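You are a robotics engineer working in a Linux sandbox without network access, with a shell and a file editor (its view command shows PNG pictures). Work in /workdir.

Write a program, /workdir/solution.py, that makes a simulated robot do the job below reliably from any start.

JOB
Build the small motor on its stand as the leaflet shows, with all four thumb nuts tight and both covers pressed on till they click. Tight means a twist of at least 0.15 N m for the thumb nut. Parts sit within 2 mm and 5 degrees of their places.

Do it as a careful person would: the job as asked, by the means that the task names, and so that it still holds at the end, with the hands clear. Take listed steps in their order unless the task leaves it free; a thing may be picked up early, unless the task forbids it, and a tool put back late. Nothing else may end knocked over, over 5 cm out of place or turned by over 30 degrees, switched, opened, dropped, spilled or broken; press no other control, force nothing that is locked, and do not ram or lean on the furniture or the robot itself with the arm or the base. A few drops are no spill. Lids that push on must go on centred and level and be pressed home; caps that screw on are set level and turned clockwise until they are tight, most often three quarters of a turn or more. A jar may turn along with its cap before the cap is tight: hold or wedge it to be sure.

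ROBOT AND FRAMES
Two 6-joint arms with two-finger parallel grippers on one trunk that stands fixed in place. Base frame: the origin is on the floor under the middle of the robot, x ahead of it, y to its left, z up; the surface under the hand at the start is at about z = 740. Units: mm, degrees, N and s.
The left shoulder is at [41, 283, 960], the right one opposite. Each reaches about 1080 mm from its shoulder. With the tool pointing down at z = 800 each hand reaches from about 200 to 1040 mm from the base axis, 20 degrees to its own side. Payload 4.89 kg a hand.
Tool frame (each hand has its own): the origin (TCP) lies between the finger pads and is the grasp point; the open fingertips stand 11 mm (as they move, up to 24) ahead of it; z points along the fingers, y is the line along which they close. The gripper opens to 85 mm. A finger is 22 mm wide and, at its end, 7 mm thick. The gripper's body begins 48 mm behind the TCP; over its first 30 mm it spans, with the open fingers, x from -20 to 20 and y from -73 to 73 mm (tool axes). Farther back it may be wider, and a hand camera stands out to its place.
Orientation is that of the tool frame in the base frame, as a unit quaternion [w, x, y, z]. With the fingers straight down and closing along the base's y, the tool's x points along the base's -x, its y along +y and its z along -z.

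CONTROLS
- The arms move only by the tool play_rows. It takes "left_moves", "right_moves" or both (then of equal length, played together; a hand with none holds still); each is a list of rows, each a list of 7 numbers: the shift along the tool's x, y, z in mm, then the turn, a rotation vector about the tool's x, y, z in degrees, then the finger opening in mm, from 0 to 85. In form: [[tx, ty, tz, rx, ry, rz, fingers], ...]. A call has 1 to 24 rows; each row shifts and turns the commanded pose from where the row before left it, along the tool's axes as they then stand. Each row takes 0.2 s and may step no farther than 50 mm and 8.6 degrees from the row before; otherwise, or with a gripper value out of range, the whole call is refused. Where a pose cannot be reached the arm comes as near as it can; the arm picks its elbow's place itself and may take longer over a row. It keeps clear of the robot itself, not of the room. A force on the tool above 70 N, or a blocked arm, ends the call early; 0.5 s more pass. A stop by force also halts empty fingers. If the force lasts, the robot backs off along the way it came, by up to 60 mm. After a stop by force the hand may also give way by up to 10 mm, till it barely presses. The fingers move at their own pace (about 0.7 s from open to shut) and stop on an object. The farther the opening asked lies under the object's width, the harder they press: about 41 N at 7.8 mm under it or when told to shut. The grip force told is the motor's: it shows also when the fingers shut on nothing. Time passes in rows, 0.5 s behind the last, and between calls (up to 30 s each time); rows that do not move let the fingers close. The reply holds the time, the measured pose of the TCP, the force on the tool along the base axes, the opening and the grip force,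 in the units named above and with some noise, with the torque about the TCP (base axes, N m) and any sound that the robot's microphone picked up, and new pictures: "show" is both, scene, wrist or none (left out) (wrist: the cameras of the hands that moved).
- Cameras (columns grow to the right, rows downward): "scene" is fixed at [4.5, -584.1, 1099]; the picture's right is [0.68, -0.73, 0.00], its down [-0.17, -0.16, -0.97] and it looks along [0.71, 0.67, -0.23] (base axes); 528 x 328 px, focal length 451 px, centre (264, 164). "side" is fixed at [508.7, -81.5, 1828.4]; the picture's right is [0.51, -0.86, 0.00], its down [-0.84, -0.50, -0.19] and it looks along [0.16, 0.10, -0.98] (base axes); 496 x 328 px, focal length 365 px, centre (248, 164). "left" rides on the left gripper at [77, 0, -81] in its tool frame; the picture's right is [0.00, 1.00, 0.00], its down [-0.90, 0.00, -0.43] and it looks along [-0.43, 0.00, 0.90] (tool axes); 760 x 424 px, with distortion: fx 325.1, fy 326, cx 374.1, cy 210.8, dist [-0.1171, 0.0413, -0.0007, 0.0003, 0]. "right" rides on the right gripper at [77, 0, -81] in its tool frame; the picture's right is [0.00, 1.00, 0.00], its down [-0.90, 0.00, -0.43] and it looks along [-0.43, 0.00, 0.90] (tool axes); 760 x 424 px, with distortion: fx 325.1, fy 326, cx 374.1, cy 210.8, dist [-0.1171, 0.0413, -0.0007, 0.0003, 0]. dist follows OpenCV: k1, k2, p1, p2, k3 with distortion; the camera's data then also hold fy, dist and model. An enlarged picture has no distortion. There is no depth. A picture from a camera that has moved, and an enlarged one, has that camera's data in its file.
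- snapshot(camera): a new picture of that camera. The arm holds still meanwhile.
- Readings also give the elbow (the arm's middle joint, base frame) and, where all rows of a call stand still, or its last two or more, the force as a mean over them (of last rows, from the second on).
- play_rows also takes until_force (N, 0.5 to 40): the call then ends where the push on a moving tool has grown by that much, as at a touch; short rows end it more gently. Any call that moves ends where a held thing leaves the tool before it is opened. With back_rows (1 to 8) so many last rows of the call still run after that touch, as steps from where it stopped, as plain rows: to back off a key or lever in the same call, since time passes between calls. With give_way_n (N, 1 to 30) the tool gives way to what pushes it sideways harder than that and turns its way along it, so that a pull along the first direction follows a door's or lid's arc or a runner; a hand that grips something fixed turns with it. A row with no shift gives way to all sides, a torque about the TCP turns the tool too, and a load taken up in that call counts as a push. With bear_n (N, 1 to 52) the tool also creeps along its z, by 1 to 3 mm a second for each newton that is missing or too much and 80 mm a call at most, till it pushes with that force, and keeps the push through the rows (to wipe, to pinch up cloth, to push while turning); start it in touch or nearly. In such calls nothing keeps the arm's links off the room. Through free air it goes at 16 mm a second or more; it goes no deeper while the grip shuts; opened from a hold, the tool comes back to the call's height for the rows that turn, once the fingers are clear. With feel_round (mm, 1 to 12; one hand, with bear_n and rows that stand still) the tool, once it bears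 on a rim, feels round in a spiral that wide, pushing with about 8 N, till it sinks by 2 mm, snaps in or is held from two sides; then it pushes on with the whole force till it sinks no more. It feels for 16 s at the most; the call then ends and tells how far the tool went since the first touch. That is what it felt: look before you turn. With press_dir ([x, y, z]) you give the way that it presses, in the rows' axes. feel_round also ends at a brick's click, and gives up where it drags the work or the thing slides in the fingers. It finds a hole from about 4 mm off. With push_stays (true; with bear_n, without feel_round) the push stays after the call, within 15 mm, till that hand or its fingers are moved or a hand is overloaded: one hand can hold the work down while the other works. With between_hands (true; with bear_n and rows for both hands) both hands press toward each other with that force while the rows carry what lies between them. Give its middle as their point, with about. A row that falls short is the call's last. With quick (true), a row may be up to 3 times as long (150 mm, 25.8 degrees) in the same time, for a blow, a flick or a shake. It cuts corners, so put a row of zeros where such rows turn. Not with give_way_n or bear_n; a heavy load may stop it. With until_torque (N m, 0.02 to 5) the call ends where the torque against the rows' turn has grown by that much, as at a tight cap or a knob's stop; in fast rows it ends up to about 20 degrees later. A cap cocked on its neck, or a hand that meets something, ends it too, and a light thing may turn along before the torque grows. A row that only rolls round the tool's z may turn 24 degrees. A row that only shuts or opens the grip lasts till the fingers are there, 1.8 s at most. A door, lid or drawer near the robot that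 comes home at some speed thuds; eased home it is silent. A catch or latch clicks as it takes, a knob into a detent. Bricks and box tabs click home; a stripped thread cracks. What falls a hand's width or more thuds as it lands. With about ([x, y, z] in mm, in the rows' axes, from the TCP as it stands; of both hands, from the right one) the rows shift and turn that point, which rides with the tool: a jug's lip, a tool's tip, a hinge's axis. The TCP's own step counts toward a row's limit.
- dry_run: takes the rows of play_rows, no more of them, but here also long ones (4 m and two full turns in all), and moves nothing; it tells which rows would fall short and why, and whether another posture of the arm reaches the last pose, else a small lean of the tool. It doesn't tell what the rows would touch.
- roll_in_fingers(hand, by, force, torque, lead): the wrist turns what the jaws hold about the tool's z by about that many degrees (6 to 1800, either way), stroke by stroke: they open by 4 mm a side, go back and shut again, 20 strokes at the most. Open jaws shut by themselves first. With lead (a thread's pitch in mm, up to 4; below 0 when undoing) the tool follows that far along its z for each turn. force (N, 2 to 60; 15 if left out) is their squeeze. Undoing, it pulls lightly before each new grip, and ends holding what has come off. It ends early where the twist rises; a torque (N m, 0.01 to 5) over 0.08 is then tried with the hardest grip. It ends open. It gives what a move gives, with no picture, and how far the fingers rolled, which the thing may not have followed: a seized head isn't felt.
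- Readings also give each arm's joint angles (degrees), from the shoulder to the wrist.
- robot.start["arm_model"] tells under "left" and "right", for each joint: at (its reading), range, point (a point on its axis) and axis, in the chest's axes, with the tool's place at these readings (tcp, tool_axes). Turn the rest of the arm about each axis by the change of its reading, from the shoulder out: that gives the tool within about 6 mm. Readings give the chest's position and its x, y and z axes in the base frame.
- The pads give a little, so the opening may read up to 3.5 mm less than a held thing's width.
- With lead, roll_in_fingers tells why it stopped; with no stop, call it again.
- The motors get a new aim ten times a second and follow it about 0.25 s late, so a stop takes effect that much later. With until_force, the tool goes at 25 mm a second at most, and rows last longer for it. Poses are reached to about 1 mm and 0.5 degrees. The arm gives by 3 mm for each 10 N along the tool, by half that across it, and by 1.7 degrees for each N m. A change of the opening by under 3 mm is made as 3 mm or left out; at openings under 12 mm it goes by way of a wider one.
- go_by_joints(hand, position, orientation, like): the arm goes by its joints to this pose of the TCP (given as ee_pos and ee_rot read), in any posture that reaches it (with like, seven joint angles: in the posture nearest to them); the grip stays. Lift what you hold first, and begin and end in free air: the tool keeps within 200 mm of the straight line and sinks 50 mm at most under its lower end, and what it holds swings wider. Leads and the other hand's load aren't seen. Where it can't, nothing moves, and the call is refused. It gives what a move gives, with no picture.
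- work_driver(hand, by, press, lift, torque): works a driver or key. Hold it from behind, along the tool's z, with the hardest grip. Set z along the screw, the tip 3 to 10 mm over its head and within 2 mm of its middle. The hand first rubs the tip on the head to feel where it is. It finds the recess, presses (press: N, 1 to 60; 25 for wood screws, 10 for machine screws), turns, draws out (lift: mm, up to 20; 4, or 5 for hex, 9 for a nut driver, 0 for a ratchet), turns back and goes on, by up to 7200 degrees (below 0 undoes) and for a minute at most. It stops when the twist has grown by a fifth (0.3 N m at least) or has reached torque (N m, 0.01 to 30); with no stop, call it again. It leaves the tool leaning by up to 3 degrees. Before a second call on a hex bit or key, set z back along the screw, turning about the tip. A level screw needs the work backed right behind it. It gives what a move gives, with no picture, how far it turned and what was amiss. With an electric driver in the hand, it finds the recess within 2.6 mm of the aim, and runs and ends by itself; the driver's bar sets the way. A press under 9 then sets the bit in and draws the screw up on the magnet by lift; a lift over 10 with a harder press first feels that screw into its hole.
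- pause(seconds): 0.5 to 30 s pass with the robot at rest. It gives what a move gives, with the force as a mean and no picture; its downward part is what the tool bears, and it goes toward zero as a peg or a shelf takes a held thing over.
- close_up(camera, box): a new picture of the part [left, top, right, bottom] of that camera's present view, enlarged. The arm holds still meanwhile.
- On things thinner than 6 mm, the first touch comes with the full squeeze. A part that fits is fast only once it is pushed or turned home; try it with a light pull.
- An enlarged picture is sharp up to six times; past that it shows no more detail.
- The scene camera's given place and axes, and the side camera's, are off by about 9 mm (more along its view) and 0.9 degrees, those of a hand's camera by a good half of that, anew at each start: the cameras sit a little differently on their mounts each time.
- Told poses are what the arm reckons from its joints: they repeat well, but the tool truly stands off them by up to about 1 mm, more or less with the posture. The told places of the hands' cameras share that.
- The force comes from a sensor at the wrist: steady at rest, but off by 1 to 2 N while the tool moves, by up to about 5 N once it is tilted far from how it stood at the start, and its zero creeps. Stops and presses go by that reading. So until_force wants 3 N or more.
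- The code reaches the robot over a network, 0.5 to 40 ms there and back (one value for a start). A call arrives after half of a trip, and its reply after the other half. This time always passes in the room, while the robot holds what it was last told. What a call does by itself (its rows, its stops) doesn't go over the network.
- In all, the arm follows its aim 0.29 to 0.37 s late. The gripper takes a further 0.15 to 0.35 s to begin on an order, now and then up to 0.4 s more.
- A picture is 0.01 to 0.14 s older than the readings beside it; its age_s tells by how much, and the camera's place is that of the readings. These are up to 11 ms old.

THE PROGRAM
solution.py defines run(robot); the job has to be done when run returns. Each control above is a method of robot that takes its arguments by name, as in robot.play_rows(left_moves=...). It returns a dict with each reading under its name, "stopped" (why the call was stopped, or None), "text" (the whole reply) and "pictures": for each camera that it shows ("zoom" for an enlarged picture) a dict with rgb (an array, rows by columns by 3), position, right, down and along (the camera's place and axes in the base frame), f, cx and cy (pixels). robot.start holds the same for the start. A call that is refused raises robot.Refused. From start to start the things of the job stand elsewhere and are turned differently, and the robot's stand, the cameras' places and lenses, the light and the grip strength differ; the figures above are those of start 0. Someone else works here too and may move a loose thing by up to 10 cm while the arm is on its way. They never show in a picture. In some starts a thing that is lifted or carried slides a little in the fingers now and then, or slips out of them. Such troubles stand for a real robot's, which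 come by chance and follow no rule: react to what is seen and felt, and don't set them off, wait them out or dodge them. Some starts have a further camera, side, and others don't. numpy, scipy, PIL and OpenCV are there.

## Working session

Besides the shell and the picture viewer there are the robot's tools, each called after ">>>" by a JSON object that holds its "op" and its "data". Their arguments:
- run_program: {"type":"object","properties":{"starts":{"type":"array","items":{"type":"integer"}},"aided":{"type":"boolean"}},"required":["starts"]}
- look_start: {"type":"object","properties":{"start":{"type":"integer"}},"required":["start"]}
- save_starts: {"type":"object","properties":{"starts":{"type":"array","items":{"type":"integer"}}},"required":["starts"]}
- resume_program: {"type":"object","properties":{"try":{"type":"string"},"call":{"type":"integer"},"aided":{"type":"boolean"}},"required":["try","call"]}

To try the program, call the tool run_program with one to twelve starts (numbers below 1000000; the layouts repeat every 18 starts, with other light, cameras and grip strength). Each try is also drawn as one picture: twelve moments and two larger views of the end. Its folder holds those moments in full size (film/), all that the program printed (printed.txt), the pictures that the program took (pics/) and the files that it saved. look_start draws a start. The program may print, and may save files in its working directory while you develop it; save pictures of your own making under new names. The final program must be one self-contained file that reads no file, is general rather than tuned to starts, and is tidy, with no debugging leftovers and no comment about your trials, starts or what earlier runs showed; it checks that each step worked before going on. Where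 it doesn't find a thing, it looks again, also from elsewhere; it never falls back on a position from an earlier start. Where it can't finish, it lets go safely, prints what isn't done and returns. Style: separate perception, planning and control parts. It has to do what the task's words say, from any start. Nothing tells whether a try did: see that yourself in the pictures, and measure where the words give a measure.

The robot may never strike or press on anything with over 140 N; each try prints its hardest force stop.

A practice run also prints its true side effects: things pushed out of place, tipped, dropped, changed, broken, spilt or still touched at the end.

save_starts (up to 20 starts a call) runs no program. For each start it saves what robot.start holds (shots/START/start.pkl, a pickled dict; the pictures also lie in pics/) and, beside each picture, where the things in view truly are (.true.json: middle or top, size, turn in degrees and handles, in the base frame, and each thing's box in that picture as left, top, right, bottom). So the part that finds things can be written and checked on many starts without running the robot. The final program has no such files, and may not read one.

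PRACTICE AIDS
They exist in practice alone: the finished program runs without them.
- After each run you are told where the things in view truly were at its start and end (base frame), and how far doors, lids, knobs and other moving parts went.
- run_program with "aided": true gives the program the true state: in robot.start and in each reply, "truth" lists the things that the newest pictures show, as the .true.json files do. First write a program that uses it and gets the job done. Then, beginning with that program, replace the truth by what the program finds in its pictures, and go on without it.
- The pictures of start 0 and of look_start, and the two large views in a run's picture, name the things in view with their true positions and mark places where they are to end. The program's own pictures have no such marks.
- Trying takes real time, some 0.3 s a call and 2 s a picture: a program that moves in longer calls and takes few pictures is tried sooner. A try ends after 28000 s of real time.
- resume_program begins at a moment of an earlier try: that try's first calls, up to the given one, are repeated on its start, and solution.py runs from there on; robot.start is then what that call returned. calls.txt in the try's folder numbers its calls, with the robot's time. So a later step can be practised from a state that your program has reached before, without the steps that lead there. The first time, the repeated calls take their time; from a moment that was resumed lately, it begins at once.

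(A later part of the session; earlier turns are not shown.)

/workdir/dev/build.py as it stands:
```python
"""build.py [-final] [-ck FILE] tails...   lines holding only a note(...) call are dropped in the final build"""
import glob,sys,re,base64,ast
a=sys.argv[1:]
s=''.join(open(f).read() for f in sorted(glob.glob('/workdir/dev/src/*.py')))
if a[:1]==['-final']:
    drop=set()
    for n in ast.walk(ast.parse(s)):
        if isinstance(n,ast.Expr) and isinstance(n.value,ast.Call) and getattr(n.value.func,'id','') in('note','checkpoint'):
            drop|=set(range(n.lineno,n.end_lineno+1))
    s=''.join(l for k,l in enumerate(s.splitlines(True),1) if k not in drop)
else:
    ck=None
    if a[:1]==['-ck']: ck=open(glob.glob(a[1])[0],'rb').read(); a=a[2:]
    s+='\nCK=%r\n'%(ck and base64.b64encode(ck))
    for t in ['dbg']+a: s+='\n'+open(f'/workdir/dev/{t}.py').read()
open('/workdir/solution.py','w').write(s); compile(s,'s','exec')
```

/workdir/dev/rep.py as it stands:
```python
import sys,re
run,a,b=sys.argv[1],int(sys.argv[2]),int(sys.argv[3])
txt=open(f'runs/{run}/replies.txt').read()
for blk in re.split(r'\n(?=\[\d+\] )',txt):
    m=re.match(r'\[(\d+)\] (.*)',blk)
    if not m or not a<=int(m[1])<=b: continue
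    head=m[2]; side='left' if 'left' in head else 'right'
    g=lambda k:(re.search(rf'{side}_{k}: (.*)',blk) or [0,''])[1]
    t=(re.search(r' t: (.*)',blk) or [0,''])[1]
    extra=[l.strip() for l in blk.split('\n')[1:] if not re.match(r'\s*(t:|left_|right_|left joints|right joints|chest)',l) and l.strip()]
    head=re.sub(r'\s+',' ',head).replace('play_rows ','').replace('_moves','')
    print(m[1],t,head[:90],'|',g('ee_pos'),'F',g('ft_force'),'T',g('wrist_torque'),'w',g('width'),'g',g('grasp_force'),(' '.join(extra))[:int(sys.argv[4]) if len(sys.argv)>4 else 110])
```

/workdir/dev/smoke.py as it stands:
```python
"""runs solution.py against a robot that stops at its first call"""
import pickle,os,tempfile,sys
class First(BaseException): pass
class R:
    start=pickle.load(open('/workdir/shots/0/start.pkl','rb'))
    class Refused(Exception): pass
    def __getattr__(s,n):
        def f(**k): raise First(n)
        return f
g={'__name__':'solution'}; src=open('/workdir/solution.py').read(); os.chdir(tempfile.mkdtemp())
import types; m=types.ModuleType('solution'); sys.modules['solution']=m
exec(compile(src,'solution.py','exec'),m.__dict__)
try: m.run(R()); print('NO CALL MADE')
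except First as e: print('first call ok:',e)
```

```bash
cd /workdir && python dev/rep.py 030_start52 156 165 200; sed -n 1640,1684p runs/030_start52/replies.txt | grep -v right_ | cut -c1-200; for r in runs/029_start3[0-6] runs/030_start4[2359]; do echo $r; grep -m12 "   press" $r/log.txt | cut -c1-100 | head -9; done
```

```text
156 287.8 real=3.6 left=4x[-0.15 23.44 87.16 1.11 -0. 0.03]85.0 | [824.3, 49.4, 836.9] F [-0.2, -0.3, 0.4] T [0.03, -0.04, 0.01] w 85.3 g 0.2 
157 289.2 real=3.0 left=4x[ 0.09 3.69 13.99 0.13 0.16 0.02]85.0 until_force=8 | [824.3, 49.3, 822.9] F [-0.4, -0.6, 1.0] T [0.09, -0.09, 0.01] w 85.3 g 0.1 
158 291.6 real=6.0 left=13x[-0.05 4.1 17.53 0. 0. 0. ]85.0 until_force=4 | [825.1, 49.3, 813.3] F [0.0, 0.4, 1.6] T [-0.04, -0.05, 0.02] w 85.3 g 0.1 stopped in row 9 (left hand): the force on the tool changed by as much as was asked; the commanded pose now lies on the row's line, as far along as the tool got
159 292.4 real=3.7 left=1x[ 0.11 0.95 3.85 -0.24 0. 0. ]85.0 | [825.8, 49.2, 812.3] F [2.2, 0.4, 6.4] T [-0.03, -0.04, 0.04] w 85.5 g 0.9 
160 293.2 real=3.3 left=1x[ 0.11 1.21 3.79 -0.37 0. 0. ]85.0 | [826.0, 49.2, 811.9] F [1.2, -1.5, 13.6] T [-0.03, 0.13, 0.0] w 86.0 g 0.6 
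161 294.3 real=4.4 left=1x[-0.12 1.09 3.81 -0.31 0. 0. ]85.0 | [826.3, 49.4, 811.9] F [2.2, -0.3, 19.6] T [0.0, 0.28, 0.0] w 86.0 g 1.5 
162 295.1 real=2.8 left=1x[ 0.02 1.21 3.79 -0.25 0. 0. ]85.0 | [826.6, 49.3, 811.6] F [-0.8, 0.8, 26.8] T [-0.05, 0.56, 0.01] w 86.0 g 2.0 
163 296.1 real=5.3 left=1x[ 0.16 0.85 3.87 -0.02 0. 0. ]85.0 | [827.5, 49.9, 811.4] F [-0.2, 2.4, 3.1] T [-0.18, -0.02, 0.09] w 85.5 g 0.4 heard: snap stops so far: 1, the hardest at 70 N stopped in row 1 (left hand): the force on the tool passed its limit at 70 N (the readings are from after the stop); the commanded pose is now the meas
164 297.4 real=3.8 left=3x[ -0.28 -5.3 -19.1 1.19 0. 0. ]85.0 | [826.3, 49.1, 829.8] F [0.0, 0.4, 0.9] T [-0.06, -0.04, 0.03] w 85.3 g 0.0 stops so far: 1, the hardest at 70 N
165 298.8 real=2.6 left=4x[ 0. -23.03 -94.84 0. 0. 0. ]85.0 | [824.0, 50.0, 903.1] F [0.3, 0.2, 0.5] T [-0.02, 0.02, 0.03] w 85.3 g 0.1 left hand out of reach, approached as far as the arm can: row 4 (row 4: joint 3 at its end (1 is at the shoulder); short by 25.0 mm and 0.0 degrees) stops so far: 1, the hardest at 70 N
    left_ee_rot: [-0.077, 0.702, 0.703, -0.077]
    left_ft_force: [1.2, -1.5, 13.6]
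    left_wrist_torque: [-0.03, 0.13, 0.0]
    left_width: 86.0
    left_grasp_force: 0.6
    left joints allow a turn about the tool's z of: [100.0, -250.0]
[161] play_rows real=4.4 left_moves=1x[-0.12  1.09  3.81 -0.31  0.    0.  ]85.0
    t: 294.3
    left_ee_pos: [826.3, 49.4, 811.9]
    left_ee_rot: [-0.076, 0.702, 0.703, -0.079]
    left_ft_force: [2.2, -0.3, 19.6]
    left_wrist_torque: [0.0, 0.28, 0.0]
    left_width: 86.0
    left_grasp_force: 1.5
    left joints allow a turn about the tool's z of: [100.0, -250.0]
[162] play_rows real=2.8 left_moves=1x[ 0.02  1.21  3.79 -0.25  0.    0.  ]85.0
    t: 295.1
    left_ee_pos: [826.6, 49.3, 811.6]
    left_ee_rot: [-0.077, 0.702, 0.703, -0.078]
    left_ft_force: [-0.8, 0.8, 26.8]
    left_wrist_torque: [-0.05, 0.56, 0.01]
    left_width: 86.0
    left_grasp_force: 2.0
    left joints allow a turn about the tool's z of: [100.0, -250.0]
[163] play_rows real=5.3 left_moves=1x[ 0.16  0.85  3.87 -0.02  0.    0.  ]85.0
    t: 296.1
    left_ee_pos: [827.5, 49.9, 811.4]
runs/029_start30
[128]    press [-0.9  0.2  1.1] [-0.04 -0.04  0.01] [825.23 200.64 813.51] 0
[129]    press [1.8 0.1 7.2] [ 0.   -0.02  0.  ] [825.33 200.64 813.11] 0
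[130]    press [-1.6  0.7 15.2] [0.03 0.38 0.04] [825.53 200.84 812.91] 0
[131]    press [-0.3  0.3 23.4] [ 0.    0.49 -0.01] [825.53 200.74 812.71] 0
[132]    press [-3.2  0.5 27.6] [0.06 0.12 0.35] [826.23 200.64 811.91] 1
[182]    press [-0.1  0.1  0.7] [0.   0.01 0.01] [850.11 200.01 818.29] 0
[183]    press [-2.1  0.3  7.6] [ 0.02 -0.02  0.  ] [850.11 200.01 818.29] 0
[184]    press [-3.8  1.  13.3] [-0.01  0.02  0.01] [850.11 200.01 818.29] 0
[846]    press [-0.2 -0.1  0.6] [ 0.02 -0.04 -0.01] [848.87 200.72 917.85] 0
runs/029_start31
[118]    press [-0.8  0.   1. ] [ 0.02 -0.13  0.  ] [725.85  98.62 812.96] 0
[119]    press [ 1.1 -0.9  7.3] [-0.02  0.    0.01] [725.65  98.72 812.46] 0
[120]    press [ 0.3 -0.4 16.3] [-0.03  0.28 -0.01] [725.95  98.72 812.46] 0
[121]    press [-1.  -0.1 23.3] [0.02 0.64 0.01] [726.05  98.72 812.26] 0
[122]    press [-2.5  0.7 29.6] [ 0.03  0.56 -0.03] [726.55  98.62 811.36] 1
[154]    press [-0.3  0.   0. ] [-0.01 -0.03  0.  ] [749.52  98.7  818.52] 0
[155]    press [-2.   0.5  7.9] [0.05 0.07 0.01] [749.62  98.7  818.42] 0
[156]    press [-1.1  0.3 13.4] [0.02 0.1  0.02] [749.52  98.7  818.42] 0
[851]    press [0.3 0.2 1.4] [-0.03  0.06 -0.01] [750.25  97.84 917.75] 0
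runs/029_start32
[140]    press [0.3 1.6 1.2] [-0.18  0.12  0.04] [726.51 150.89 813.45] 0
[141]    press [2.6 3.1 5.7] [-0.25  0.28  0.07] [726.71 150.99 812.75] 0
[142]    press [ 1.3  1.4 13.7] [-0.27  0.41  0.08] [727.41 150.79 812.15] 0
[143]    press [-2.1  2.1 21. ] [-0.28  0.16  0.11] [727.91 150.89 811.45] 1
[178]    press [-0.9  0.3 -0.2] [-0.07 -0.12  0.01] [751.15 150.6  818.74] 0
[179]    press [-0.2 -0.2  7.2] [-0.1  -0.09  0.02] [751.05 150.6  818.64] 0
[180]    press [-1.7  0.3 13.1] [-0.08  0.01  0.03] [751.05 150.6  818.64] 0
[858]    press [0.2 0.3 0. ] [-0.01  0.01 -0.01] [751.11 150.48 917.92] 0
[859]    press [-0.7  0.6  6.2] [-0.03  0.03 -0.02] [751.21 150.28 917.62] 0
runs/029_start33
[118]    press [0.3 0.3 1.7] [ 0.02 -0.06  0.  ] [824.57   0.92 813.36] 0
[119]    press [ 1.7 -1.   6.6] [ 0.05 -0.02 -0.04] [824.07   1.22 812.96] 0
[120]    press [ 1.4 -0.3 14.2] [ 0.13  0.25 -0.06] [824.67   1.32 812.56] 0
[121]    press [ 0.9 -1.6 20. ] [ 0.25  0.28 -0.01] [824.47   1.62 812.16] 0
[122]    press [ 0.8  0.  27.2] [ 0.39  0.51 -0.03] [824.77   1.72 811.96] 1
[157]    press [0.2 0.4 1. ] [-0.05  0.05 -0.02] [848.7    0.44 818.19] 0
[158]    press [-2.1  1.2  8.1] [-0.02  0.02  0.  ] [848.7    0.44 818.09] 0
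[159]    press [-3.5 -0.1 11.2] [-0.04  0.03  0.  ] [848.9    0.44 818.09] 0
[160]    press [-4.1  2.  14.6] [0.01 0.03 0.01] [849.     0.44 818.09] 0
runs/029_start34
[111]    press [-0.8  0.7  1.6] [-0.05 -0.07  0.04] [826.05  48.43 812.65] 0
[112]    press [ 1.1 -0.1  6.7] [-0.07  0.01  0.  ] [825.75  48.43 812.35] 0
[113]    press [-0.8  0.7 13.7] [-0.04  0.33  0.02] [825.85  48.43 812.15] 0
[114]    press [ 0.9 -0.5 21. ] [-0.06  0.29 -0.01] [825.75  48.63 811.95] 0
[115]    press [-0.4  0.6 26. ] [-0.01  0.51  0.  ] [826.15  48.83 811.15] 1
[151]    press [ 0.3 -0.4  1.3] [ 0.05  0.02 -0.02] [849.52  49.14 817.72] 0
[152]    press [-2.   1.   7.3] [0.03 0.02 0.  ] [849.52  49.04 817.72] 0
[153]    press [-3.7  1.4 12.4] [ 0.09  0.04 -0.02] [849.52  49.04 817.72] 0
[154]    press [-4.2  1.4 14.2] [ 0.14  0.04 -0.01] [849.52  49.04 817.72] 0
runs/029_start35
[115]    press [0.1 0.4 1.2] [-0.04  0.07 -0.01] [825.46 201.39 817.3 ] 0
[116]    press [-1.9  0.6  7. ] [-0.1   0.35 -0.05] [824.96 201.19 816.  ] 0
[117]    press [-2.3 -0.6 14.2] [-0.14  0.55 -0.04] [825.16 201.29 815.7 ] 0
[118]    press [-2.5  1.5 20.1] [-0.18  0.66 -0.04] [825.36 201.29 815.6 ] 0
[119]    press [-0.6  0.3 26.9] [-0.24  0.74  0.  ] [825.56 201.39 815.1 ] 0
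[120]    press [-2.   0.7 34.5] [-0.31  0.93  0.03] [826.06 201.39 814.7 ] 0
[121]    press [ 0.4  1.  39.9] [-0.35  0.98  0.04] [825.96 201.39 814.6 ] 0
[122]    press [-3.2  1.3 48. ] [-0.36  0.91  0.04] [826.06 201.29 814.5 ] 0
[123]    press [-5.4  1.7 56. ] [-0.41  0.97  0.03] [826.06 201.29 814.3 ] 0
runs/029_start36
[113]    press [-0.7  0.6  0.5] [-0.09 -0.04  0.02] [725.11  98.61 813.23] 0
[114]    press [ 0.7 -0.5  7.8] [-0.07  0.09  0.02] [725.51  98.61 812.53] 0
[115]    press [ 0.  -0.3 15.6] [-0.04  0.43  0.  ] [725.61  98.71 812.33] 0
[116]    press [-1.3  0.2 21.7] [-0.01  0.54  0.01] [725.91  98.71 812.03] 0
[117]    press [-2.5  3.3 29.6] [0.   0.44 0.  ] [726.11  98.81 811.23] 1
[154]    press [-0.1 -0.7  0.2] [ 0.08 -0.02  0.01] [750.41  98.85 818.63] 0
[155]    press [-2.3  0.5  7.7] [0.06 0.04 0.02] [750.41  98.85 818.53] 0
[156]    press [-3.7  1.2 13.5] [0.1  0.13 0.02] [750.41  98.85 818.53] 0
[803]    press [0.6 0.8 0.8] [-0.12  0.07  0.01] [749.83  98.68 917.73] 0
runs/030_start42
[112]    press [0.1 0.2 1.5] [0.   0.02 0.01] [825.3  200.81 813.21] 0
[113]    press [ 1.6 -0.8  7.8] [-0.01 -0.08 -0.03] [825.4  200.81 812.61] 0
[114]    press [-0.8  0.7 15. ] [0.01 0.28 0.  ] [825.7  200.81 812.21] 0
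[115]    press [-1.4  0.1 22.2] [-0.09  0.39  0.02] [825.4  200.91 811.51] 1
[153]    press [-1.   0.5  0.8] [-0.06 -0.13  0.02] [849.25 200.91 818.03] 0
[154]    press [-2.7  0.7  7.3] [ 0.   -0.13  0.02] [849.25 200.81 817.93] 0
[155]    press [-4.8  1.3 12.8] [-0.01 -0.1   0.02] [849.25 200.81 817.93] 0
[156]    press [-2.1  0.  14. ] [ 0.03 -0.05  0.01] [849.25 200.81 817.93] 0
[1010]    press [ 0.1 -0.7  1.7] [0.1  0.04 0.  ] [849.48 200.25 917.79] 0
runs/030_start43
[223]    press [-0.8  0.3  2.4] [-0.01 -0.11 -0.01] [726.23 149.64 812.26] 0
[224]    press [-1.   0.5  7.3] [-0.03  0.16  0.  ] [726.53 149.54 811.56] 0
[225]    press [-1.3  0.  15.1] [-0.02  0.25  0.  ] [726.73 149.54 811.26] 0
[226]    press [-3.2  0.8 23.5] [-0.04  0.31  0.01] [726.93 149.34 811.06] 0
[227]    press [-4.3  1.6 30.4] [-0.06  0.58 -0.07] [726.83 149.84 810.26] 1
[261]    press [-0.3 -0.1  0.2] [ 0.01 -0.04  0.  ] [751.16 149.43 817.45] 0
[262]    press [-2.3  0.7  8. ] [0.03 0.05 0.  ] [751.16 149.43 817.45] 0
[263]    press [-3.4  1.1 12. ] [ 0.01  0.1  -0.01] [751.16 149.43 817.45] 0
[264]    press [-1.5  0.5 15.5] [-0.01  0.1   0.02] [751.06 149.43 817.45] 0
runs/030_start45
[121]    press [-0.6 -0.2  1.6] [ 0.03 -0.07 -0.02] [775.72 100.67 813.55] 0
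[122]    press [ 1.7 -0.6  7.9] [ 0.05 -0.25 -0.04] [775.82 100.77 813.15] 0
[123]    press [-0.5  0.7 15.9] [ 0.03  0.37 -0.04] [776.02 100.67 812.55] 0
[124]    press [ 0.9  0.1 23.3] [0.02 0.47 0.  ] [776.12 100.67 812.35] 0
[125]    press [-2.5  0.6 29.6] [0.1  0.47 0.05] [776.12 100.57 811.75] 1
[162]    press [0.  0.1 0.1] [-0.02  0.01 -0.02] [800.22 100.44 818.51] 0
[163]    press [-2.   1.   7.6] [-0.05  0.05  0.  ] [800.22 100.44 818.41] 0
[164]    press [-3.5  1.4 13.7] [-0.01  0.15  0.01] [800.22 100.44 818.41] 0
[970]    press [ 0.5 -0.2  0.9] [ 0.04  0.07 -0.01] [800.85 100.48 917.74] 0
runs/030_start49
[113]    press [-1.4  0.1  1. ] [-0.02 -0.12  0.01] [724.08  99.59 813.14] 0
[114]    press [ 0.1 -0.3  8.1] [ 0.08 -0.02  0.08] [723.68  99.79 812.84] 0
[115]    press [-1.2  1.9 16.3] [0.09 0.34 0.02] [724.28  99.79 812.24] 0
[116]    press [-1.5  0.6 25. ] [0.06 0.48 0.03] [724.58  99.79 812.04] 0
[117]    press [-3.   0.9 29.9] [0.12 0.37 0.03] [724.58  99.69 811.34] 1
[154]    press [0.1 0.4 0.6] [-0.08 -0.03  0.01] [748.17  98.57 818.27] 0
[155]    press [-1.9  1.3  7.9] [-0.06  0.09 -0.01] [748.17  98.57 818.17] 0
[156]    press [-1.6 -0.1 13.7] [-0.1   0.13  0.02] [748.17  98.57 818.17] 0
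[999]    press [-0.3  0.3  1.6] [-0.01 -0.04 -0.01] [748.7   98.64 917.18] 0
```

```bash
cd /workdir && rm -rf runs/021* runs/022* runs/026* runs/027* && du -sh . && python dev/build.py -final && python dev/smoke.py && wc solution.py && awk 'length>120{print FILENAME": "FNR": "length}' solution.py; python -m pyflakes solution.py 2>&1 | head; grep -n "note(\|checkpoint\|traceback\|print(" solution.py
```

```text
665M	.
first call ok: play_rows
  2494  15038 121726 solution.py
solution.py: 373: 121
solution.py: 1981: 121
python3.13: No module named pyflakes
2491:        print("The motor is built.")
2493:        print(f"Stopped: {trouble}. Not done: {', '.join(dict.fromkeys(step[0] for step in builder.to_do))}.")
```

```bash
cd /workdir && cat dev/src/30_vision.py dev/src/35_detect.py
```

```text
# =================================================================================================
# Perception: pictures and edge fitting
# =================================================================================================

class View:
    """One picture with its camera. The camera's told pose is put right by the mount's offset."""

    def __init__(self, picture, mount=None):
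        self.rgb = picture["rgb"]
        axes = np.column_stack([picture["right"], picture["down"], picture["along"]])
        self.told = Pose(picture["position"], Rotation.from_matrix(axes).as_matrix())
        self.pose = self.told @ (mount or Pose())
        self.focal = vec(picture["f"], picture.get("fy", picture["f"]))
        self.centre = vec(picture["cx"], picture["cy"]) - 0.5
        self.dist = picture.get("dist")
        self.screens = []  # (shape, pose) of what else stands in the picture
        self._levels = {}

    def project(self, points, pose=None):
        q = (pose or self.pose).local(points)
        xy = q[..., :2] / np.maximum(q[..., 2:], 1.0)
        if self.dist is not None:
            r2 = np.minimum((xy * xy).sum(-1, keepdims=True), 4.0)
            xy = xy * (1 + r2 * (self.dist[0] + r2 * self.dist[1]))
        return xy * self.focal + self.centre

    def rays(self, pixels):
        xy = bent = (np.asarray(pixels, float) - self.centre) / self.focal
        for _ in range(8 if self.dist is not None else 0):
            r2 = (xy * xy).sum(-1, keepdims=True)
            xy = bent / (1 + r2 * (self.dist[0] + r2 * self.dist[1]))
        return np.concatenate([xy, np.ones_like(xy[..., :1])], -1) @ self.pose.R.T

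    def on_level(self, pixels, z):
        rays = self.rays(pixels)
        return self.pose.p + rays * (z - self.pose.p[2]) / np.minimum(rays[..., 2:], -1e-3)

    def shows(self, pixels, border=2):
        height, width = self.rgb.shape[:2]
        return ((pixels > border) & (pixels < (width - 1 - border, height - 1 - border))).all(-1)

    def scale(self, point):
        """Pixels per mm at a point."""
        return self.focal[0] / max(self.pose.local(point)[2], 20.0)

    def tones(self, blur):
        """The picture in tones that weigh dark and bright edges alike, blurred by so many pixels."""
        blur = round(max(blur, 0.7) * 2) / 2
        if blur not in self._levels:
            self._levels[blur] = cv2.GaussianBlur(np.sqrt(self.rgb.astype(np.float32) + 6), (0, 0), blur)
        return self._levels[blur]


def read_pixels(image, pixels):
    flat = pixels.reshape(-1, 2).astype(np.float32)
    padded = np.resize(flat, (-(-len(flat) // 512) * 512, 2)).reshape(-1, 512, 2)
    values = cv2.remap(image, padded, None, cv2.INTER_LINEAR, borderMode=cv2.BORDER_REPLICATE)
    return values.reshape(-1, *image.shape[2:])[:len(flat)].reshape(*pixels.shape[:-1], *image.shape[2:])


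RAY_STEPS = np.concatenate([np.arange(0.5, 8, 0.7), np.arange(8, 150, 2.5)])


def unhidden(view, points, screens, margin):
    rays = points[:, None] + unit(view.pose.p - points)[:, None] * RAY_STEPS[:, None]
    before_camera = RAY_STEPS < np.linalg.norm(view.pose.p - points, axis=1)[:, None] - 25
    hidden = np.zeros(len(points), bool)
    for shape, pose in screens:
        hidden |= ((shape.distance(pose.local(rays)) < margin) & before_camera).any(1)
    return ~hidden


def edges_in_view(view, shape, pose):
    """The shape's edge points that the view can see, in the shape's frame, with their normals in the picture."""
    samples = shape.samples(pose.local(view.pose.p))
    points = pose.apply(samples[:, :3])
    pixels = view.project(points)
    along = view.project(pose.apply(samples[:, :3] + 0.1 * samples[:, 3:])) - pixels
    keep = view.shows(pixels, 4) & (np.linalg.norm(along, axis=1) > 0.025 * view.scale(pose.p))
    keep[keep] = unhidden(view, points[keep], [(shape, pose)], -0.35)
    keep[keep] = unhidden(view, points[keep], view.screens, -0.1)
    return samples[keep, :3], unit(along[keep])[:, ::-1] * (1, -1)


EDGE_LEVEL = 0.55  # the step in tone that counts as half an edge


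def edge_scores(view, points, normals, poses, blur):
    """For each pose, how well the picture's edges lie along the given ones, from 0 to 1."""
    sigma = max(blur * view.scale(poses[0].p), 1.0)
    image = view.tones(sigma)
    stride = max(1, len(points) // 260)
    points, normals = points[::stride], normals[::stride]
    pixels = view.project(np.stack([pose.apply(points) for pose in poses]))

    def step(direction):
        change = read_pixels(image, pixels + direction * sigma) - read_pixels(image, pixels - direction * sigma)
        return np.sqrt(np.einsum("...k,...k", change, change))

    strength = np.maximum(step(normals) - step(normals[:, ::-1] * (1, -1)), 0)
    return (strength / (strength + EDGE_LEVEL) * view.shows(pixels)).mean(1)


def search(view, shape, guess, reach, step, yaws=(0.0,), axes=None):
    """The pose near guess, on a grid of level shifts and turns, whose edges match the picture best."""
    axes = np.eye(3)[:2] if axes is None else axes
    grid = np.arange(-np.ceil(reach / step), np.ceil(reach / step) + 1) * step
    shifts = [vec(a, b) @ axes for a in grid for b in grid if np.hypot(a, b) <= reach + step / 2]
    best = (0.0, guess)
    for yaw in yaws:
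        turned = guess.nudged(vec(0, 0, 0, 0, 0, yaw))
        points, normals = edges_in_view(view, shape, turned)
        if len(points) >= 12:
            poses = [turned.shifted(shift) for shift in shifts]
            scores = edge_scores(view, points, normals, poses, 0.55 * step)
            best = max(best, (scores.max(), poses[scores.argmax()]), key=lambda found: found[0])
    return best[1], best[0]


def nearest_edges(view, pixels, normals, window):
    """Along each normal, the offset in pixels of the likeliest edge within the window, and its weight."""
    sigma = max(window / 5, 0.9)
    spacing = sigma / 2
    count = int(window / spacing) + 3
    offsets = np.arange(-count, count + 1) * spacing
    across = pixels[:, None] + normals[:, None] * offsets[:, None]
    aside = normals[:, None, ::-1] * (1, -1) * max(1.5, sigma)
    profile = sum(read_pixels(view.tones(sigma), across + k * aside) for k in (-1, 0, 1)) / 3
    strength = np.linalg.norm(profile[:, 2:] - profile[:, :-2], axis=2) * 2
    before, middle, after = strength[:, :-2], strength[:, 1:-1], strength[:, 2:]
    offsets = offsets[2:-2]
    merit = middle * (middle >= before) * (middle > after) * np.exp(-0.5 * (offsets / (0.6 * window)) ** 2)
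    rows, k = np.arange(len(pixels)), merit.argmax(1)
    a, b, c = before[rows, k], middle[rows, k], after[rows, k]
    found = offsets[k] + spacing * np.clip(0.5 * (a - c) / np.minimum(a - 2 * b + c, -1e-6), -0.5, 0.5)
    return found, (merit[rows, k] > 0) * b * b / (b * b + EDGE_LEVEL ** 2)


@dataclass
class Fit:
    values: np.ndarray
    support: float  # the share of the visible edges that were found in their place
    count: int
    pose: Pose = None


def fit_edges(scene, spread, windows):
    """Finds the values for which scene(values), a list of (view, camera pose, shape, pose), matches the pictures.

    spread is how far each value may be expected from zero; windows are the search widths in mm.
    """
    spread = np.asarray(spread, float)
    values, free = np.zeros(len(spread)), np.flatnonzero(spread)
    support, count = 0.0, 0
    for window in windows:
        matches = []
        for view, camera, shape, pose in scene(values):
            view.pose = camera
            points, normals = edges_in_view(view, shape, pose)
            if len(points) == 0:
                return Fit(values, 0.0, 0)
            pixels, scale = view.project(pose.apply(points)), view.scale(pose.p)
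            offsets, weights = nearest_edges(view, pixels, normals, max(window * scale, 2.0))
            matches.append((points, normals, pixels + normals * offsets[:, None], weights, scale))

        def misses(x):
            return np.concatenate([((view.project(pose.apply(points), camera) - found) * normals).sum(1) / scale
                                   for (view, camera, _, pose), (points, normals, found, _, scale)
                                   in zip(scene(x), matches)])

        weights = np.concatenate([m[3] for m in matches])
        grain = np.concatenate([np.full(len(m[0]), max(window / 4, 0.45 / m[4])) for m in matches])
        miss = misses(values)
        slope = np.column_stack([(misses(values + 0.01 * np.eye(len(values))[k]) - miss) * 100 for k in free])
        change = np.zeros(len(free))
        for _ in range(5):
            w = weights / (1 + ((miss + slope @ change) / grain) ** 2) / (3 * grain) ** 2
            change = -np.linalg.solve((slope.T * w) @ slope + np.diag(spread[free] ** -2),
                                      slope.T @ (w * miss) + values[free] / spread[free] ** 2)
        values[free] += change
        support = float(np.mean((weights > 0.25) & (np.abs(miss + slope @ change) < 2 * grain)))
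        count = len(miss)
    for view, camera, _, _ in scene(values):
        view.pose = camera
    return Fit(values, support, count)


FINE = (1.2, 0.8, 0.5, 0.5)


def fit_pose(views, shape, guess, spread, windows=FINE):
    """Refines a pose; spread gives the doubt in x, y, z and in the turns about them (0 holds one fixed)."""
    fit = fit_edges(lambda x: [(v, v.pose, shape, guess.nudged(x)) for v in views], spread, windows)
    fit.pose = guess.nudged(fit.values)
    return fit


def fit_mount(pads):
    """The hand camera's true pose against its told one, from (view, shape) of the hand's own pads."""
    view, shape = pads[0]
    view.pose = view.told
    found = [search(view, shape, view.tool.shifted(view.pose.R[:, 2] * depth), 13, 0.8, axes=view.pose.R.T[:2])
             for depth in np.arange(-24, 27.1, 1.5)]
    rough = Pose(view.pose.R.T @ (view.tool.p - max(found, key=lambda f: f[1])[0].p))
    fit = fit_edges(lambda x: [(v, v.told @ rough.nudged(x), s, v.tool) for v, s in pads],
                    (2, 2, 2, 0.6, 0.6, 0.6), FINE)
    note("pads", rough.nudged(fit.values), fit.support)
    return rough.nudged(fit.values)


def locate_stand(view, guess):
    """The bare stand's pose to within a few mm, from a rough guess."""
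    rough = search(view, STAND, guess, 33, 3, np.arange(-18, 19, 3))[0]
    return search(view, STAND, rough, 4.5, 1.5, np.arange(-3, 3.1, 1.5))[0]


def fit_mount_and_stand(pads, views, mount, guess):
    """(support, the camera's mount, the stand's pose), all together from the pads and views of the bare stand."""
    found = []
    for height in (0.0, 2.5, -2.5):
        views[0].pose = views[0].told @ mount
        stand = search(views[0], STAND, guess.raised(height), 6, 1.5, (-2, 0, 2))[0]
        fit = fit_edges(lambda x: [(v, v.told @ mount.nudged(x), s, v.tool) for v, s in pads]
                        + [(v, v.told @ mount.nudged(x), STAND, stand.nudged(x[6:])) for v in views],
                        (1, 1, 1, 0.5, 0.5, 0.5, 3, 3, 2, 0, 0, 2), (3.0, 2.0) + FINE)
        found.append((fit.support, mount.nudged(fit.values), stand.nudged(fit.values[6:])))
        note("  calibration", *found[-1])
    return max(found, key=lambda f: f[0])

# =================================================================================================
# Perception: finding things in wide pictures by their colours
# =================================================================================================

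def colour_offsets(view):
    """Each pixel's red, blue and brightness against the green bench top, as logarithms."""
    rgb = cv2.GaussianBlur(view.rgb.astype(np.float32), (0, 0), 0.8) + 5
    log = np.log(rgb)
    red, blue, light = log[..., 0] - log[..., 1], log[..., 2] - log[..., 1], np.log(rgb.mean(2))
    bench = (red < -0.15) & (blue < -0.05) & (red + blue < -0.4) & (rgb[..., 1] > 45)
    if bench.sum() < 200:
        return red + 0.42, blue + 0.35, light - np.log(100.0)
    return [channel - np.median(channel[bench]) for channel in (red, blue, light)]


def colour_map(view):
    """Sorts the pixels into the colours of the parts; what the view's screens cover is unknown."""
    red, blue, light = colour_offsets(view)
    glare = view.rgb[..., 0] > 222
    colours = np.full(red.shape, MAT, np.uint8)
    colours[((red + blue > 0.42) & (red > 0.17)) | glare] = GREY
    colours[(red < -0.17) & (blue < 0.1) & (red + blue < -0.25)] = GREEN
    colours[(light < -1.25) | ((light < -0.62) & (red + blue > 0.36))] = BLACK
    colours[((red > 0.36) & (red - blue > 0.62) & (light > -1.2)) | (glare & (red - blue > 0.3))] = GOLD
    colours[(red > 0.85) & (red + 1.2 * blue > 0.75) & (light > -1.2)] = RED
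    colours[(blue > 0.6) & (blue - red > 0.6)] = BLUE
    for shape, pose in view.screens:
        for solid in shape.solids:
            paint(colours, view, pose.apply(solid.hull()), UNKNOWN)
    return colours


def paint(image, view, points, value, rim=2):
    """Fills the outline of a convex body, given by points of its hull."""
    depth = view.pose.local(points)[:, 2]
    if (depth > 20).sum() >= 3:
        pixels = np.clip(view.project(points[depth > 20]), -4000, 4000)
        hull = cv2.convexHull(np.round(pixels).astype(np.int32))
        cv2.fillConvexPoly(image, hull, value)
        cv2.polylines(image, [hull], True, value, 2 * rim)


def colours_at(view, colours, points):
    pixels = view.project(points)
    index = np.clip(np.round(pixels).astype(int), 0, (colours.shape[1] - 1, colours.shape[0] - 1))
    return np.where(view.shows(pixels, 0), colours[index[..., 1], index[..., 0]], UNKNOWN)


def match_patches(view, colours, patches, shape, guess, reach, step, yaws=(0.0,)):
    """The pose near guess at which the patches show their colours best: (score, pose); 0 if none will do."""
    grid = np.arange(-reach, reach + step / 2, step)
    shifts = np.array([(a, b, 0) for a in grid for b in grid])
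    best = (0.0, guess)
    for yaw in yaws:
        pose = guess.nudged(vec(0, 0, 0, 0, 0, yaw))
        total, allowed = np.zeros(len(shifts)), np.ones(len(shifts), bool)
        for points, wanted, least in patches:
            points = pose.apply(points)
            if shape is not None:
                points = points[unhidden(view, points, [(shape, pose)], -0.4)]
            found = colours_at(view, colours, points + shifts[:, None])
            known = (found != UNKNOWN).sum(1)
            share = np.isin(found, wanted).sum(1) / np.maximum(known, 1)
            seen = known >= max(1, 0.4 * len(points))
            allowed &= (seen & (share >= least)) | (least == 0)
            total += np.where(seen, share, 0.7)
        scores = total * allowed / len(patches)
        top = scores >= scores.max() - 0.004
        if scores.max() > best[0]:
            best = (float(scores.max()), pose.shifted(shifts[top].mean(0)))
    return best


CELL = 2.0
BENCH_GRID = np.stack(np.meshgrid(np.arange(300.0, 1250.0, CELL), np.arange(-800.0, 900.0, CELL), 0.0,
                                  indexing="ij"), -1)[:, :, 0]


def grid_in_view(view):
    """The part of the bench's grid that the view may show."""
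    shown = np.zeros(BENCH_GRID[::10, ::10].shape[:2], bool)
    for z in (TABLE_Z, TABLE_Z + 90):
        points = BENCH_GRID[::10, ::10] + UP * z
        shown |= view.shows(view.project(points), -20) & (view.pose.local(points)[..., 2] > 20)
    rows, columns = np.nonzero(shown) if shown.any() else ([0], [0])
    return BENCH_GRID[10 * min(rows):10 * max(rows) + 10, 10 * min(columns):10 * max(columns) + 10]


def bench_top(colours):
    """Marks the convex outline of the bench top in a picture."""
    bare = cv2.morphologyEx((colours == MAT).astype(np.uint8), cv2.MORPH_OPEN, np.ones((9, 9)))
    _, labels, stats, _ = cv2.connectedComponentsWithStats(bare)
    large = 1 + np.flatnonzero(stats[1:, cv2.CC_STAT_AREA] > 0.03 * bare.size)
    points, top = cv2.findNonZero(np.isin(labels, large).astype(np.uint8)), np.zeros_like(bare)
    return top if points is None else cv2.fillConvexPoly(top, cv2.convexHull(points), 1)


def seeds(view, colours, patches, foot, limit=12):
    """Places on the bench at which a thing's level patches, taken as rings, show their colours."""
    grid, shares = grid_in_view(view), []
    for points, wanted, least in patches:
        radii = np.hypot(points[:, 0], points[:, 1])
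        if least and np.ptp(points[:, 2]) < 1 and np.abs(points[:, :2].mean(0)).max() < 3:
            inner, outer = np.percentile(radii, (100, 100) if wanted == (MAT,) else (0, 60))
            size = int(outer / CELL) + 2
            distance = CELL * np.hypot(*np.mgrid[-size:size + 1, -size:size + 1])
            kernel = ((distance >= inner - 1) & (distance <= outer + 1)).astype(np.float32)
            found = colours_at(view, colours, grid + UP * (foot + points[0, 2]))
            shares.append(cv2.filter2D(np.isin(found, wanted).astype(np.float32), -1, kernel / kernel.sum()))
    size = int(np.abs(patches[0][0][:, :2]).max() / CELL) + 2
    merit = cv2.GaussianBlur(shares[0] + np.mean(shares, 0), (0, 0), 0.6 + size / 8)
    peaks = (merit == cv2.dilate(merit, np.ones((size + 3, size + 3)))) & (shares[0] > 0.6 * patches[0][2])
    peaks &= ndimage.binary_erosion(colours_at(view, bench_top(colours), grid + UP * TABLE_Z) == 1, iterations=2)
    return grid[peaks][np.argsort(-merit[peaks])[:limit]] + UP * foot


@dataclass(eq=False)
class Part:
    kind: Kind
    pose: Pose
    score: float = 0.0

    @property
    def middle(self):
        return self.pose.apply(self.kind.middle)

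    @property
    def stands(self):
        """Whether it stands upright on the bench."""
        return self.pose.tilt < 1 and abs(self.pose.p[2] - TABLE_Z) < 1


def hull(kind, pose):
    return pose.apply(kind.corners)


def silhouette(view, kind, pose):
    mask = np.zeros(view.rgb.shape[:2], np.uint8)
    for solid in kind.shape.solids:
        paint(mask, view, pose.apply(solid.hull()), 1)
    return mask > 0


def fit_on_bench(views, kind, guess, reach, swing=6.0):
    """Fits the edges of a part at rest on the bench, within reach mm and swing degrees of the guess."""
    step = max(1.2 / views[0].scale(guess.p), reach / 8, 0.5)
    yaws = np.arange(-swing, swing + 1, min(swing / 2, 80 * step / kind.radius)) if kind.period else (0.0,)
    pose = search(views[0], kind.shape, guess, reach, step, yaws)[0]
    turns = bool(kind.period) or guess.tilt > 20
    return fit_pose(views, kind.shape, pose, (2, 2, 0, 0, 0, 3 * turns), (2 * step, step, 0.6 * step, 0.5))


def detect(view, kinds=KINDS):
    """The loose parts that stand upright on the bench in this view."""
    colours, candidates, parts = colour_map(view), [], []
    for kind in kinds:
        yaws = np.arange(0.0, kind.period or 1.0, 10.0)
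        reach, step = (4.0, 1.0) if kind.radius < 20 else (18.0 if kind is LID else 8.0, 2.0)
        for seed in seeds(view, colours, kind.patches, TABLE_Z):
            score, pose = match_patches(view, colours, kind.patches, kind.shape, upright(seed), reach, step, yaws)
            if score > 0.68 and view.shows(view.project(hull(kind, pose))).mean() > 0.85:
                boxy = kind in (BLOCK, CAPACITOR)
                fit = fit_on_bench([view], kind, pose, 11.0 if boxy else 4.0, 90.0 if boxy else 8.0)
                score = match_patches(view, colours, kind.patches, kind.shape, fit.pose, 1.0, 1.0)[0]
                candidates.append(Part(kind, fit.pose, score * fit.support))
    taken = np.zeros(colours.shape, bool)
    for part in sorted(candidates, key=lambda c: -c.score - c.kind.radius / 200):
        mask = silhouette(view, part.kind, part.pose)
        if part.score > 0.45 and taken[mask].mean() < 0.5:
            taken |= mask
            parts.append(part)
    return parts


def has_gone(view, colours, part):
    """Whether the view shows bare bench where the part stood."""
    points = part.pose.apply(part.kind.patches[0][0])
    found = colours_at(view, colours, points if part.stands else (hull(part.kind, part.pose) + 2 * part.middle) / 3)
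    return np.mean(found == MAT) > 0.7 and fit_on_bench([view], part.kind, part.pose, 3.0).support < 0.4


def find_stand(view):
    colours = colour_map(view)
    found = [match_patches(view, colours, STAND_PATCHES, None, upright(seed), 12, 2, np.arange(-24, 25, 4))
             for seed in seeds(view, colours, STAND_PATCHES, TABLE_Z + STAND_HEIGHT)]
    return max(found, key=lambda f: f[0], default=(0.0, None))


def find_leaflet(view, stand):
    """The leaflet stands somewhere behind the stand, facing the robot."""
    colours = colour_map(view)
    loose = [(points, wanted, 0.0) for points, wanted, _ in LEAFLET_PATCHES]
    guess = upright((*stand.apply((230, 0, 0))[:2], TABLE_Z), stand.yaw)
    _, rough = match_patches(view, colours, loose, None, guess, 162, 6, np.arange(-18, 19, 3))
    return match_patches(view, colours, LEAFLET_PATCHES, None, rough, 16, 2, np.arange(-3, 3.1, 0.5))


# =================================================================================================
# Perception: close views of the motor and of a part in the hand
# =================================================================================================

def among(view, things):
    """The view, with these (shape, pose) standing in it as well."""
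    other = copy.copy(view)
    other.screens = view.screens + list(things)
    return other


def fit_motor(view, fitted, guess, spread):
    """The stand's pose from the edges of the end shields; fitted are the seats that have their parts."""
    things = [(STAND, Pose())] + [(seat.kind.shape, seat.pose(Pose())) for seat in fitted]
    scene = []
    for shape, place in things:
        own = among(view, [(s, guess @ p) for s, p in things if p is not place])
        if shape in (STAND, SHIELD.shape) and len(edges_in_view(own, shape, guess @ place)[0]) > 20:
            scene.append((own, shape, place))
    if not scene:
        return Fit(np.zeros(6), 0.0, 0, guess)
    fit = fit_edges(lambda x: [(v, view.pose, shape, guess.nudged(x) @ place) for v, shape, place in scene],
                    spread, (3.0, 2.0) + FINE)
    fit.pose = guess.nudged(fit.values)
    return fit


def fit_seated(view, kind, place, highest):
    """Fits a part that should stand at this place, or straight above it."""
    points, normals = edges_in_view(view, kind.shape, place)
    if len(points) < 12:
        return Fit(np.zeros(6), 0.0, 0, place)
    poses = [place.raised(height) for height in np.arange(-2.0, highest, 0.5)]
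    guess = poses[edge_scores(view, points, normals, poses, 0.3).argmax()]
    return fit_pose([view], kind.shape, guess, (0.3, 0.3, 1.5, 0, 0, 1.5 * bool(kind.period)))


def nut_gap(view, place):
    """How far a nut is from bearing, by how its top lies against the tip of its rod; None if that isn't clear."""
    nut = fit_seated(view, NUT, place, 8.0)
    height, behind = nut.pose.p[2] - place.p[2], among(view, [(NUT.shape, nut.pose)])
    foot = nut.pose.raised(-height)
    tip = fit_pose([behind], ROD_TIP, search(behind, ROD_TIP, foot, 1.2, 0.2)[0], (1, 1, 0, 0, 0, 0), (0.6, 0.4, 0.3))
    rays = unit(nut.pose.p + UP * NUT.height - view.pose.p)
    along = unit(rays[:2])
    gap = height + (tip.pose.p - foot.p)[:2] @ along * rays[2] / np.hypot(*rays[:2])
    note(" nut", height, nut.support, tip.pose.p - foot.p, tip.support, "gap", gap)
    return gap if nut.support > 0.5 and tip.support > 0.7 and abs(gap - height) < 1.6 else None


def fit_in_hand(view, kind, held, tip, spread):
    """Refines a part's pose in the tool frame; it turns about a point between the pads, tip mm ahead of the TCP."""
    pivot = Pose((0, 0, tip))
    fit = fit_edges(lambda x: [(view, view.pose, kind.shape, view.tool @ pivot.nudged(x) @ pivot.inverse() @ held)],
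                    spread, (2.0,) + FINE)
    fit.pose = pivot.nudged(fit.values) @ pivot.inverse() @ held
    return fit


def refit_in_hand(view, kind, held, tip):
    """The same for a part that has given by no more than the pads do."""
    return fit_in_hand(view, kind, held, tip, (0.5, 0.3, 0.3, 0.3, 0.3, 1.0 * bool(kind.period)))


def search_in_hand(view, kind, held, tip):
    """A part's pose in the tool frame after it has slid or swung between the pads."""
    pivot, found = Pose((0, 0, tip)), []
    for swing in np.arange(-24, 25, min(6.0, 150 / kind.height)):
        guess = view.tool @ pivot.nudged(vec(0, 0, 0, 0, swing, 0)) @ pivot.inverse() @ held
        pose, score = search(view, kind.shape, guess, 10, 1.25, axes=view.tool.R.T[::2])
        found.append((score - abs(swing) / 2000, view.tool.inverse() @ pose))
    starts = [pose for _, pose in sorted(found, key=lambda f: -f[0])[:3]]
    fits = [fit_in_hand(view, kind, pose, tip, (1.5, 0.3, 1.5, 0.3, 3, 1.0 * bool(kind.period))) for pose in starts]
    return max(fits, key=lambda fit: fit.support)
```

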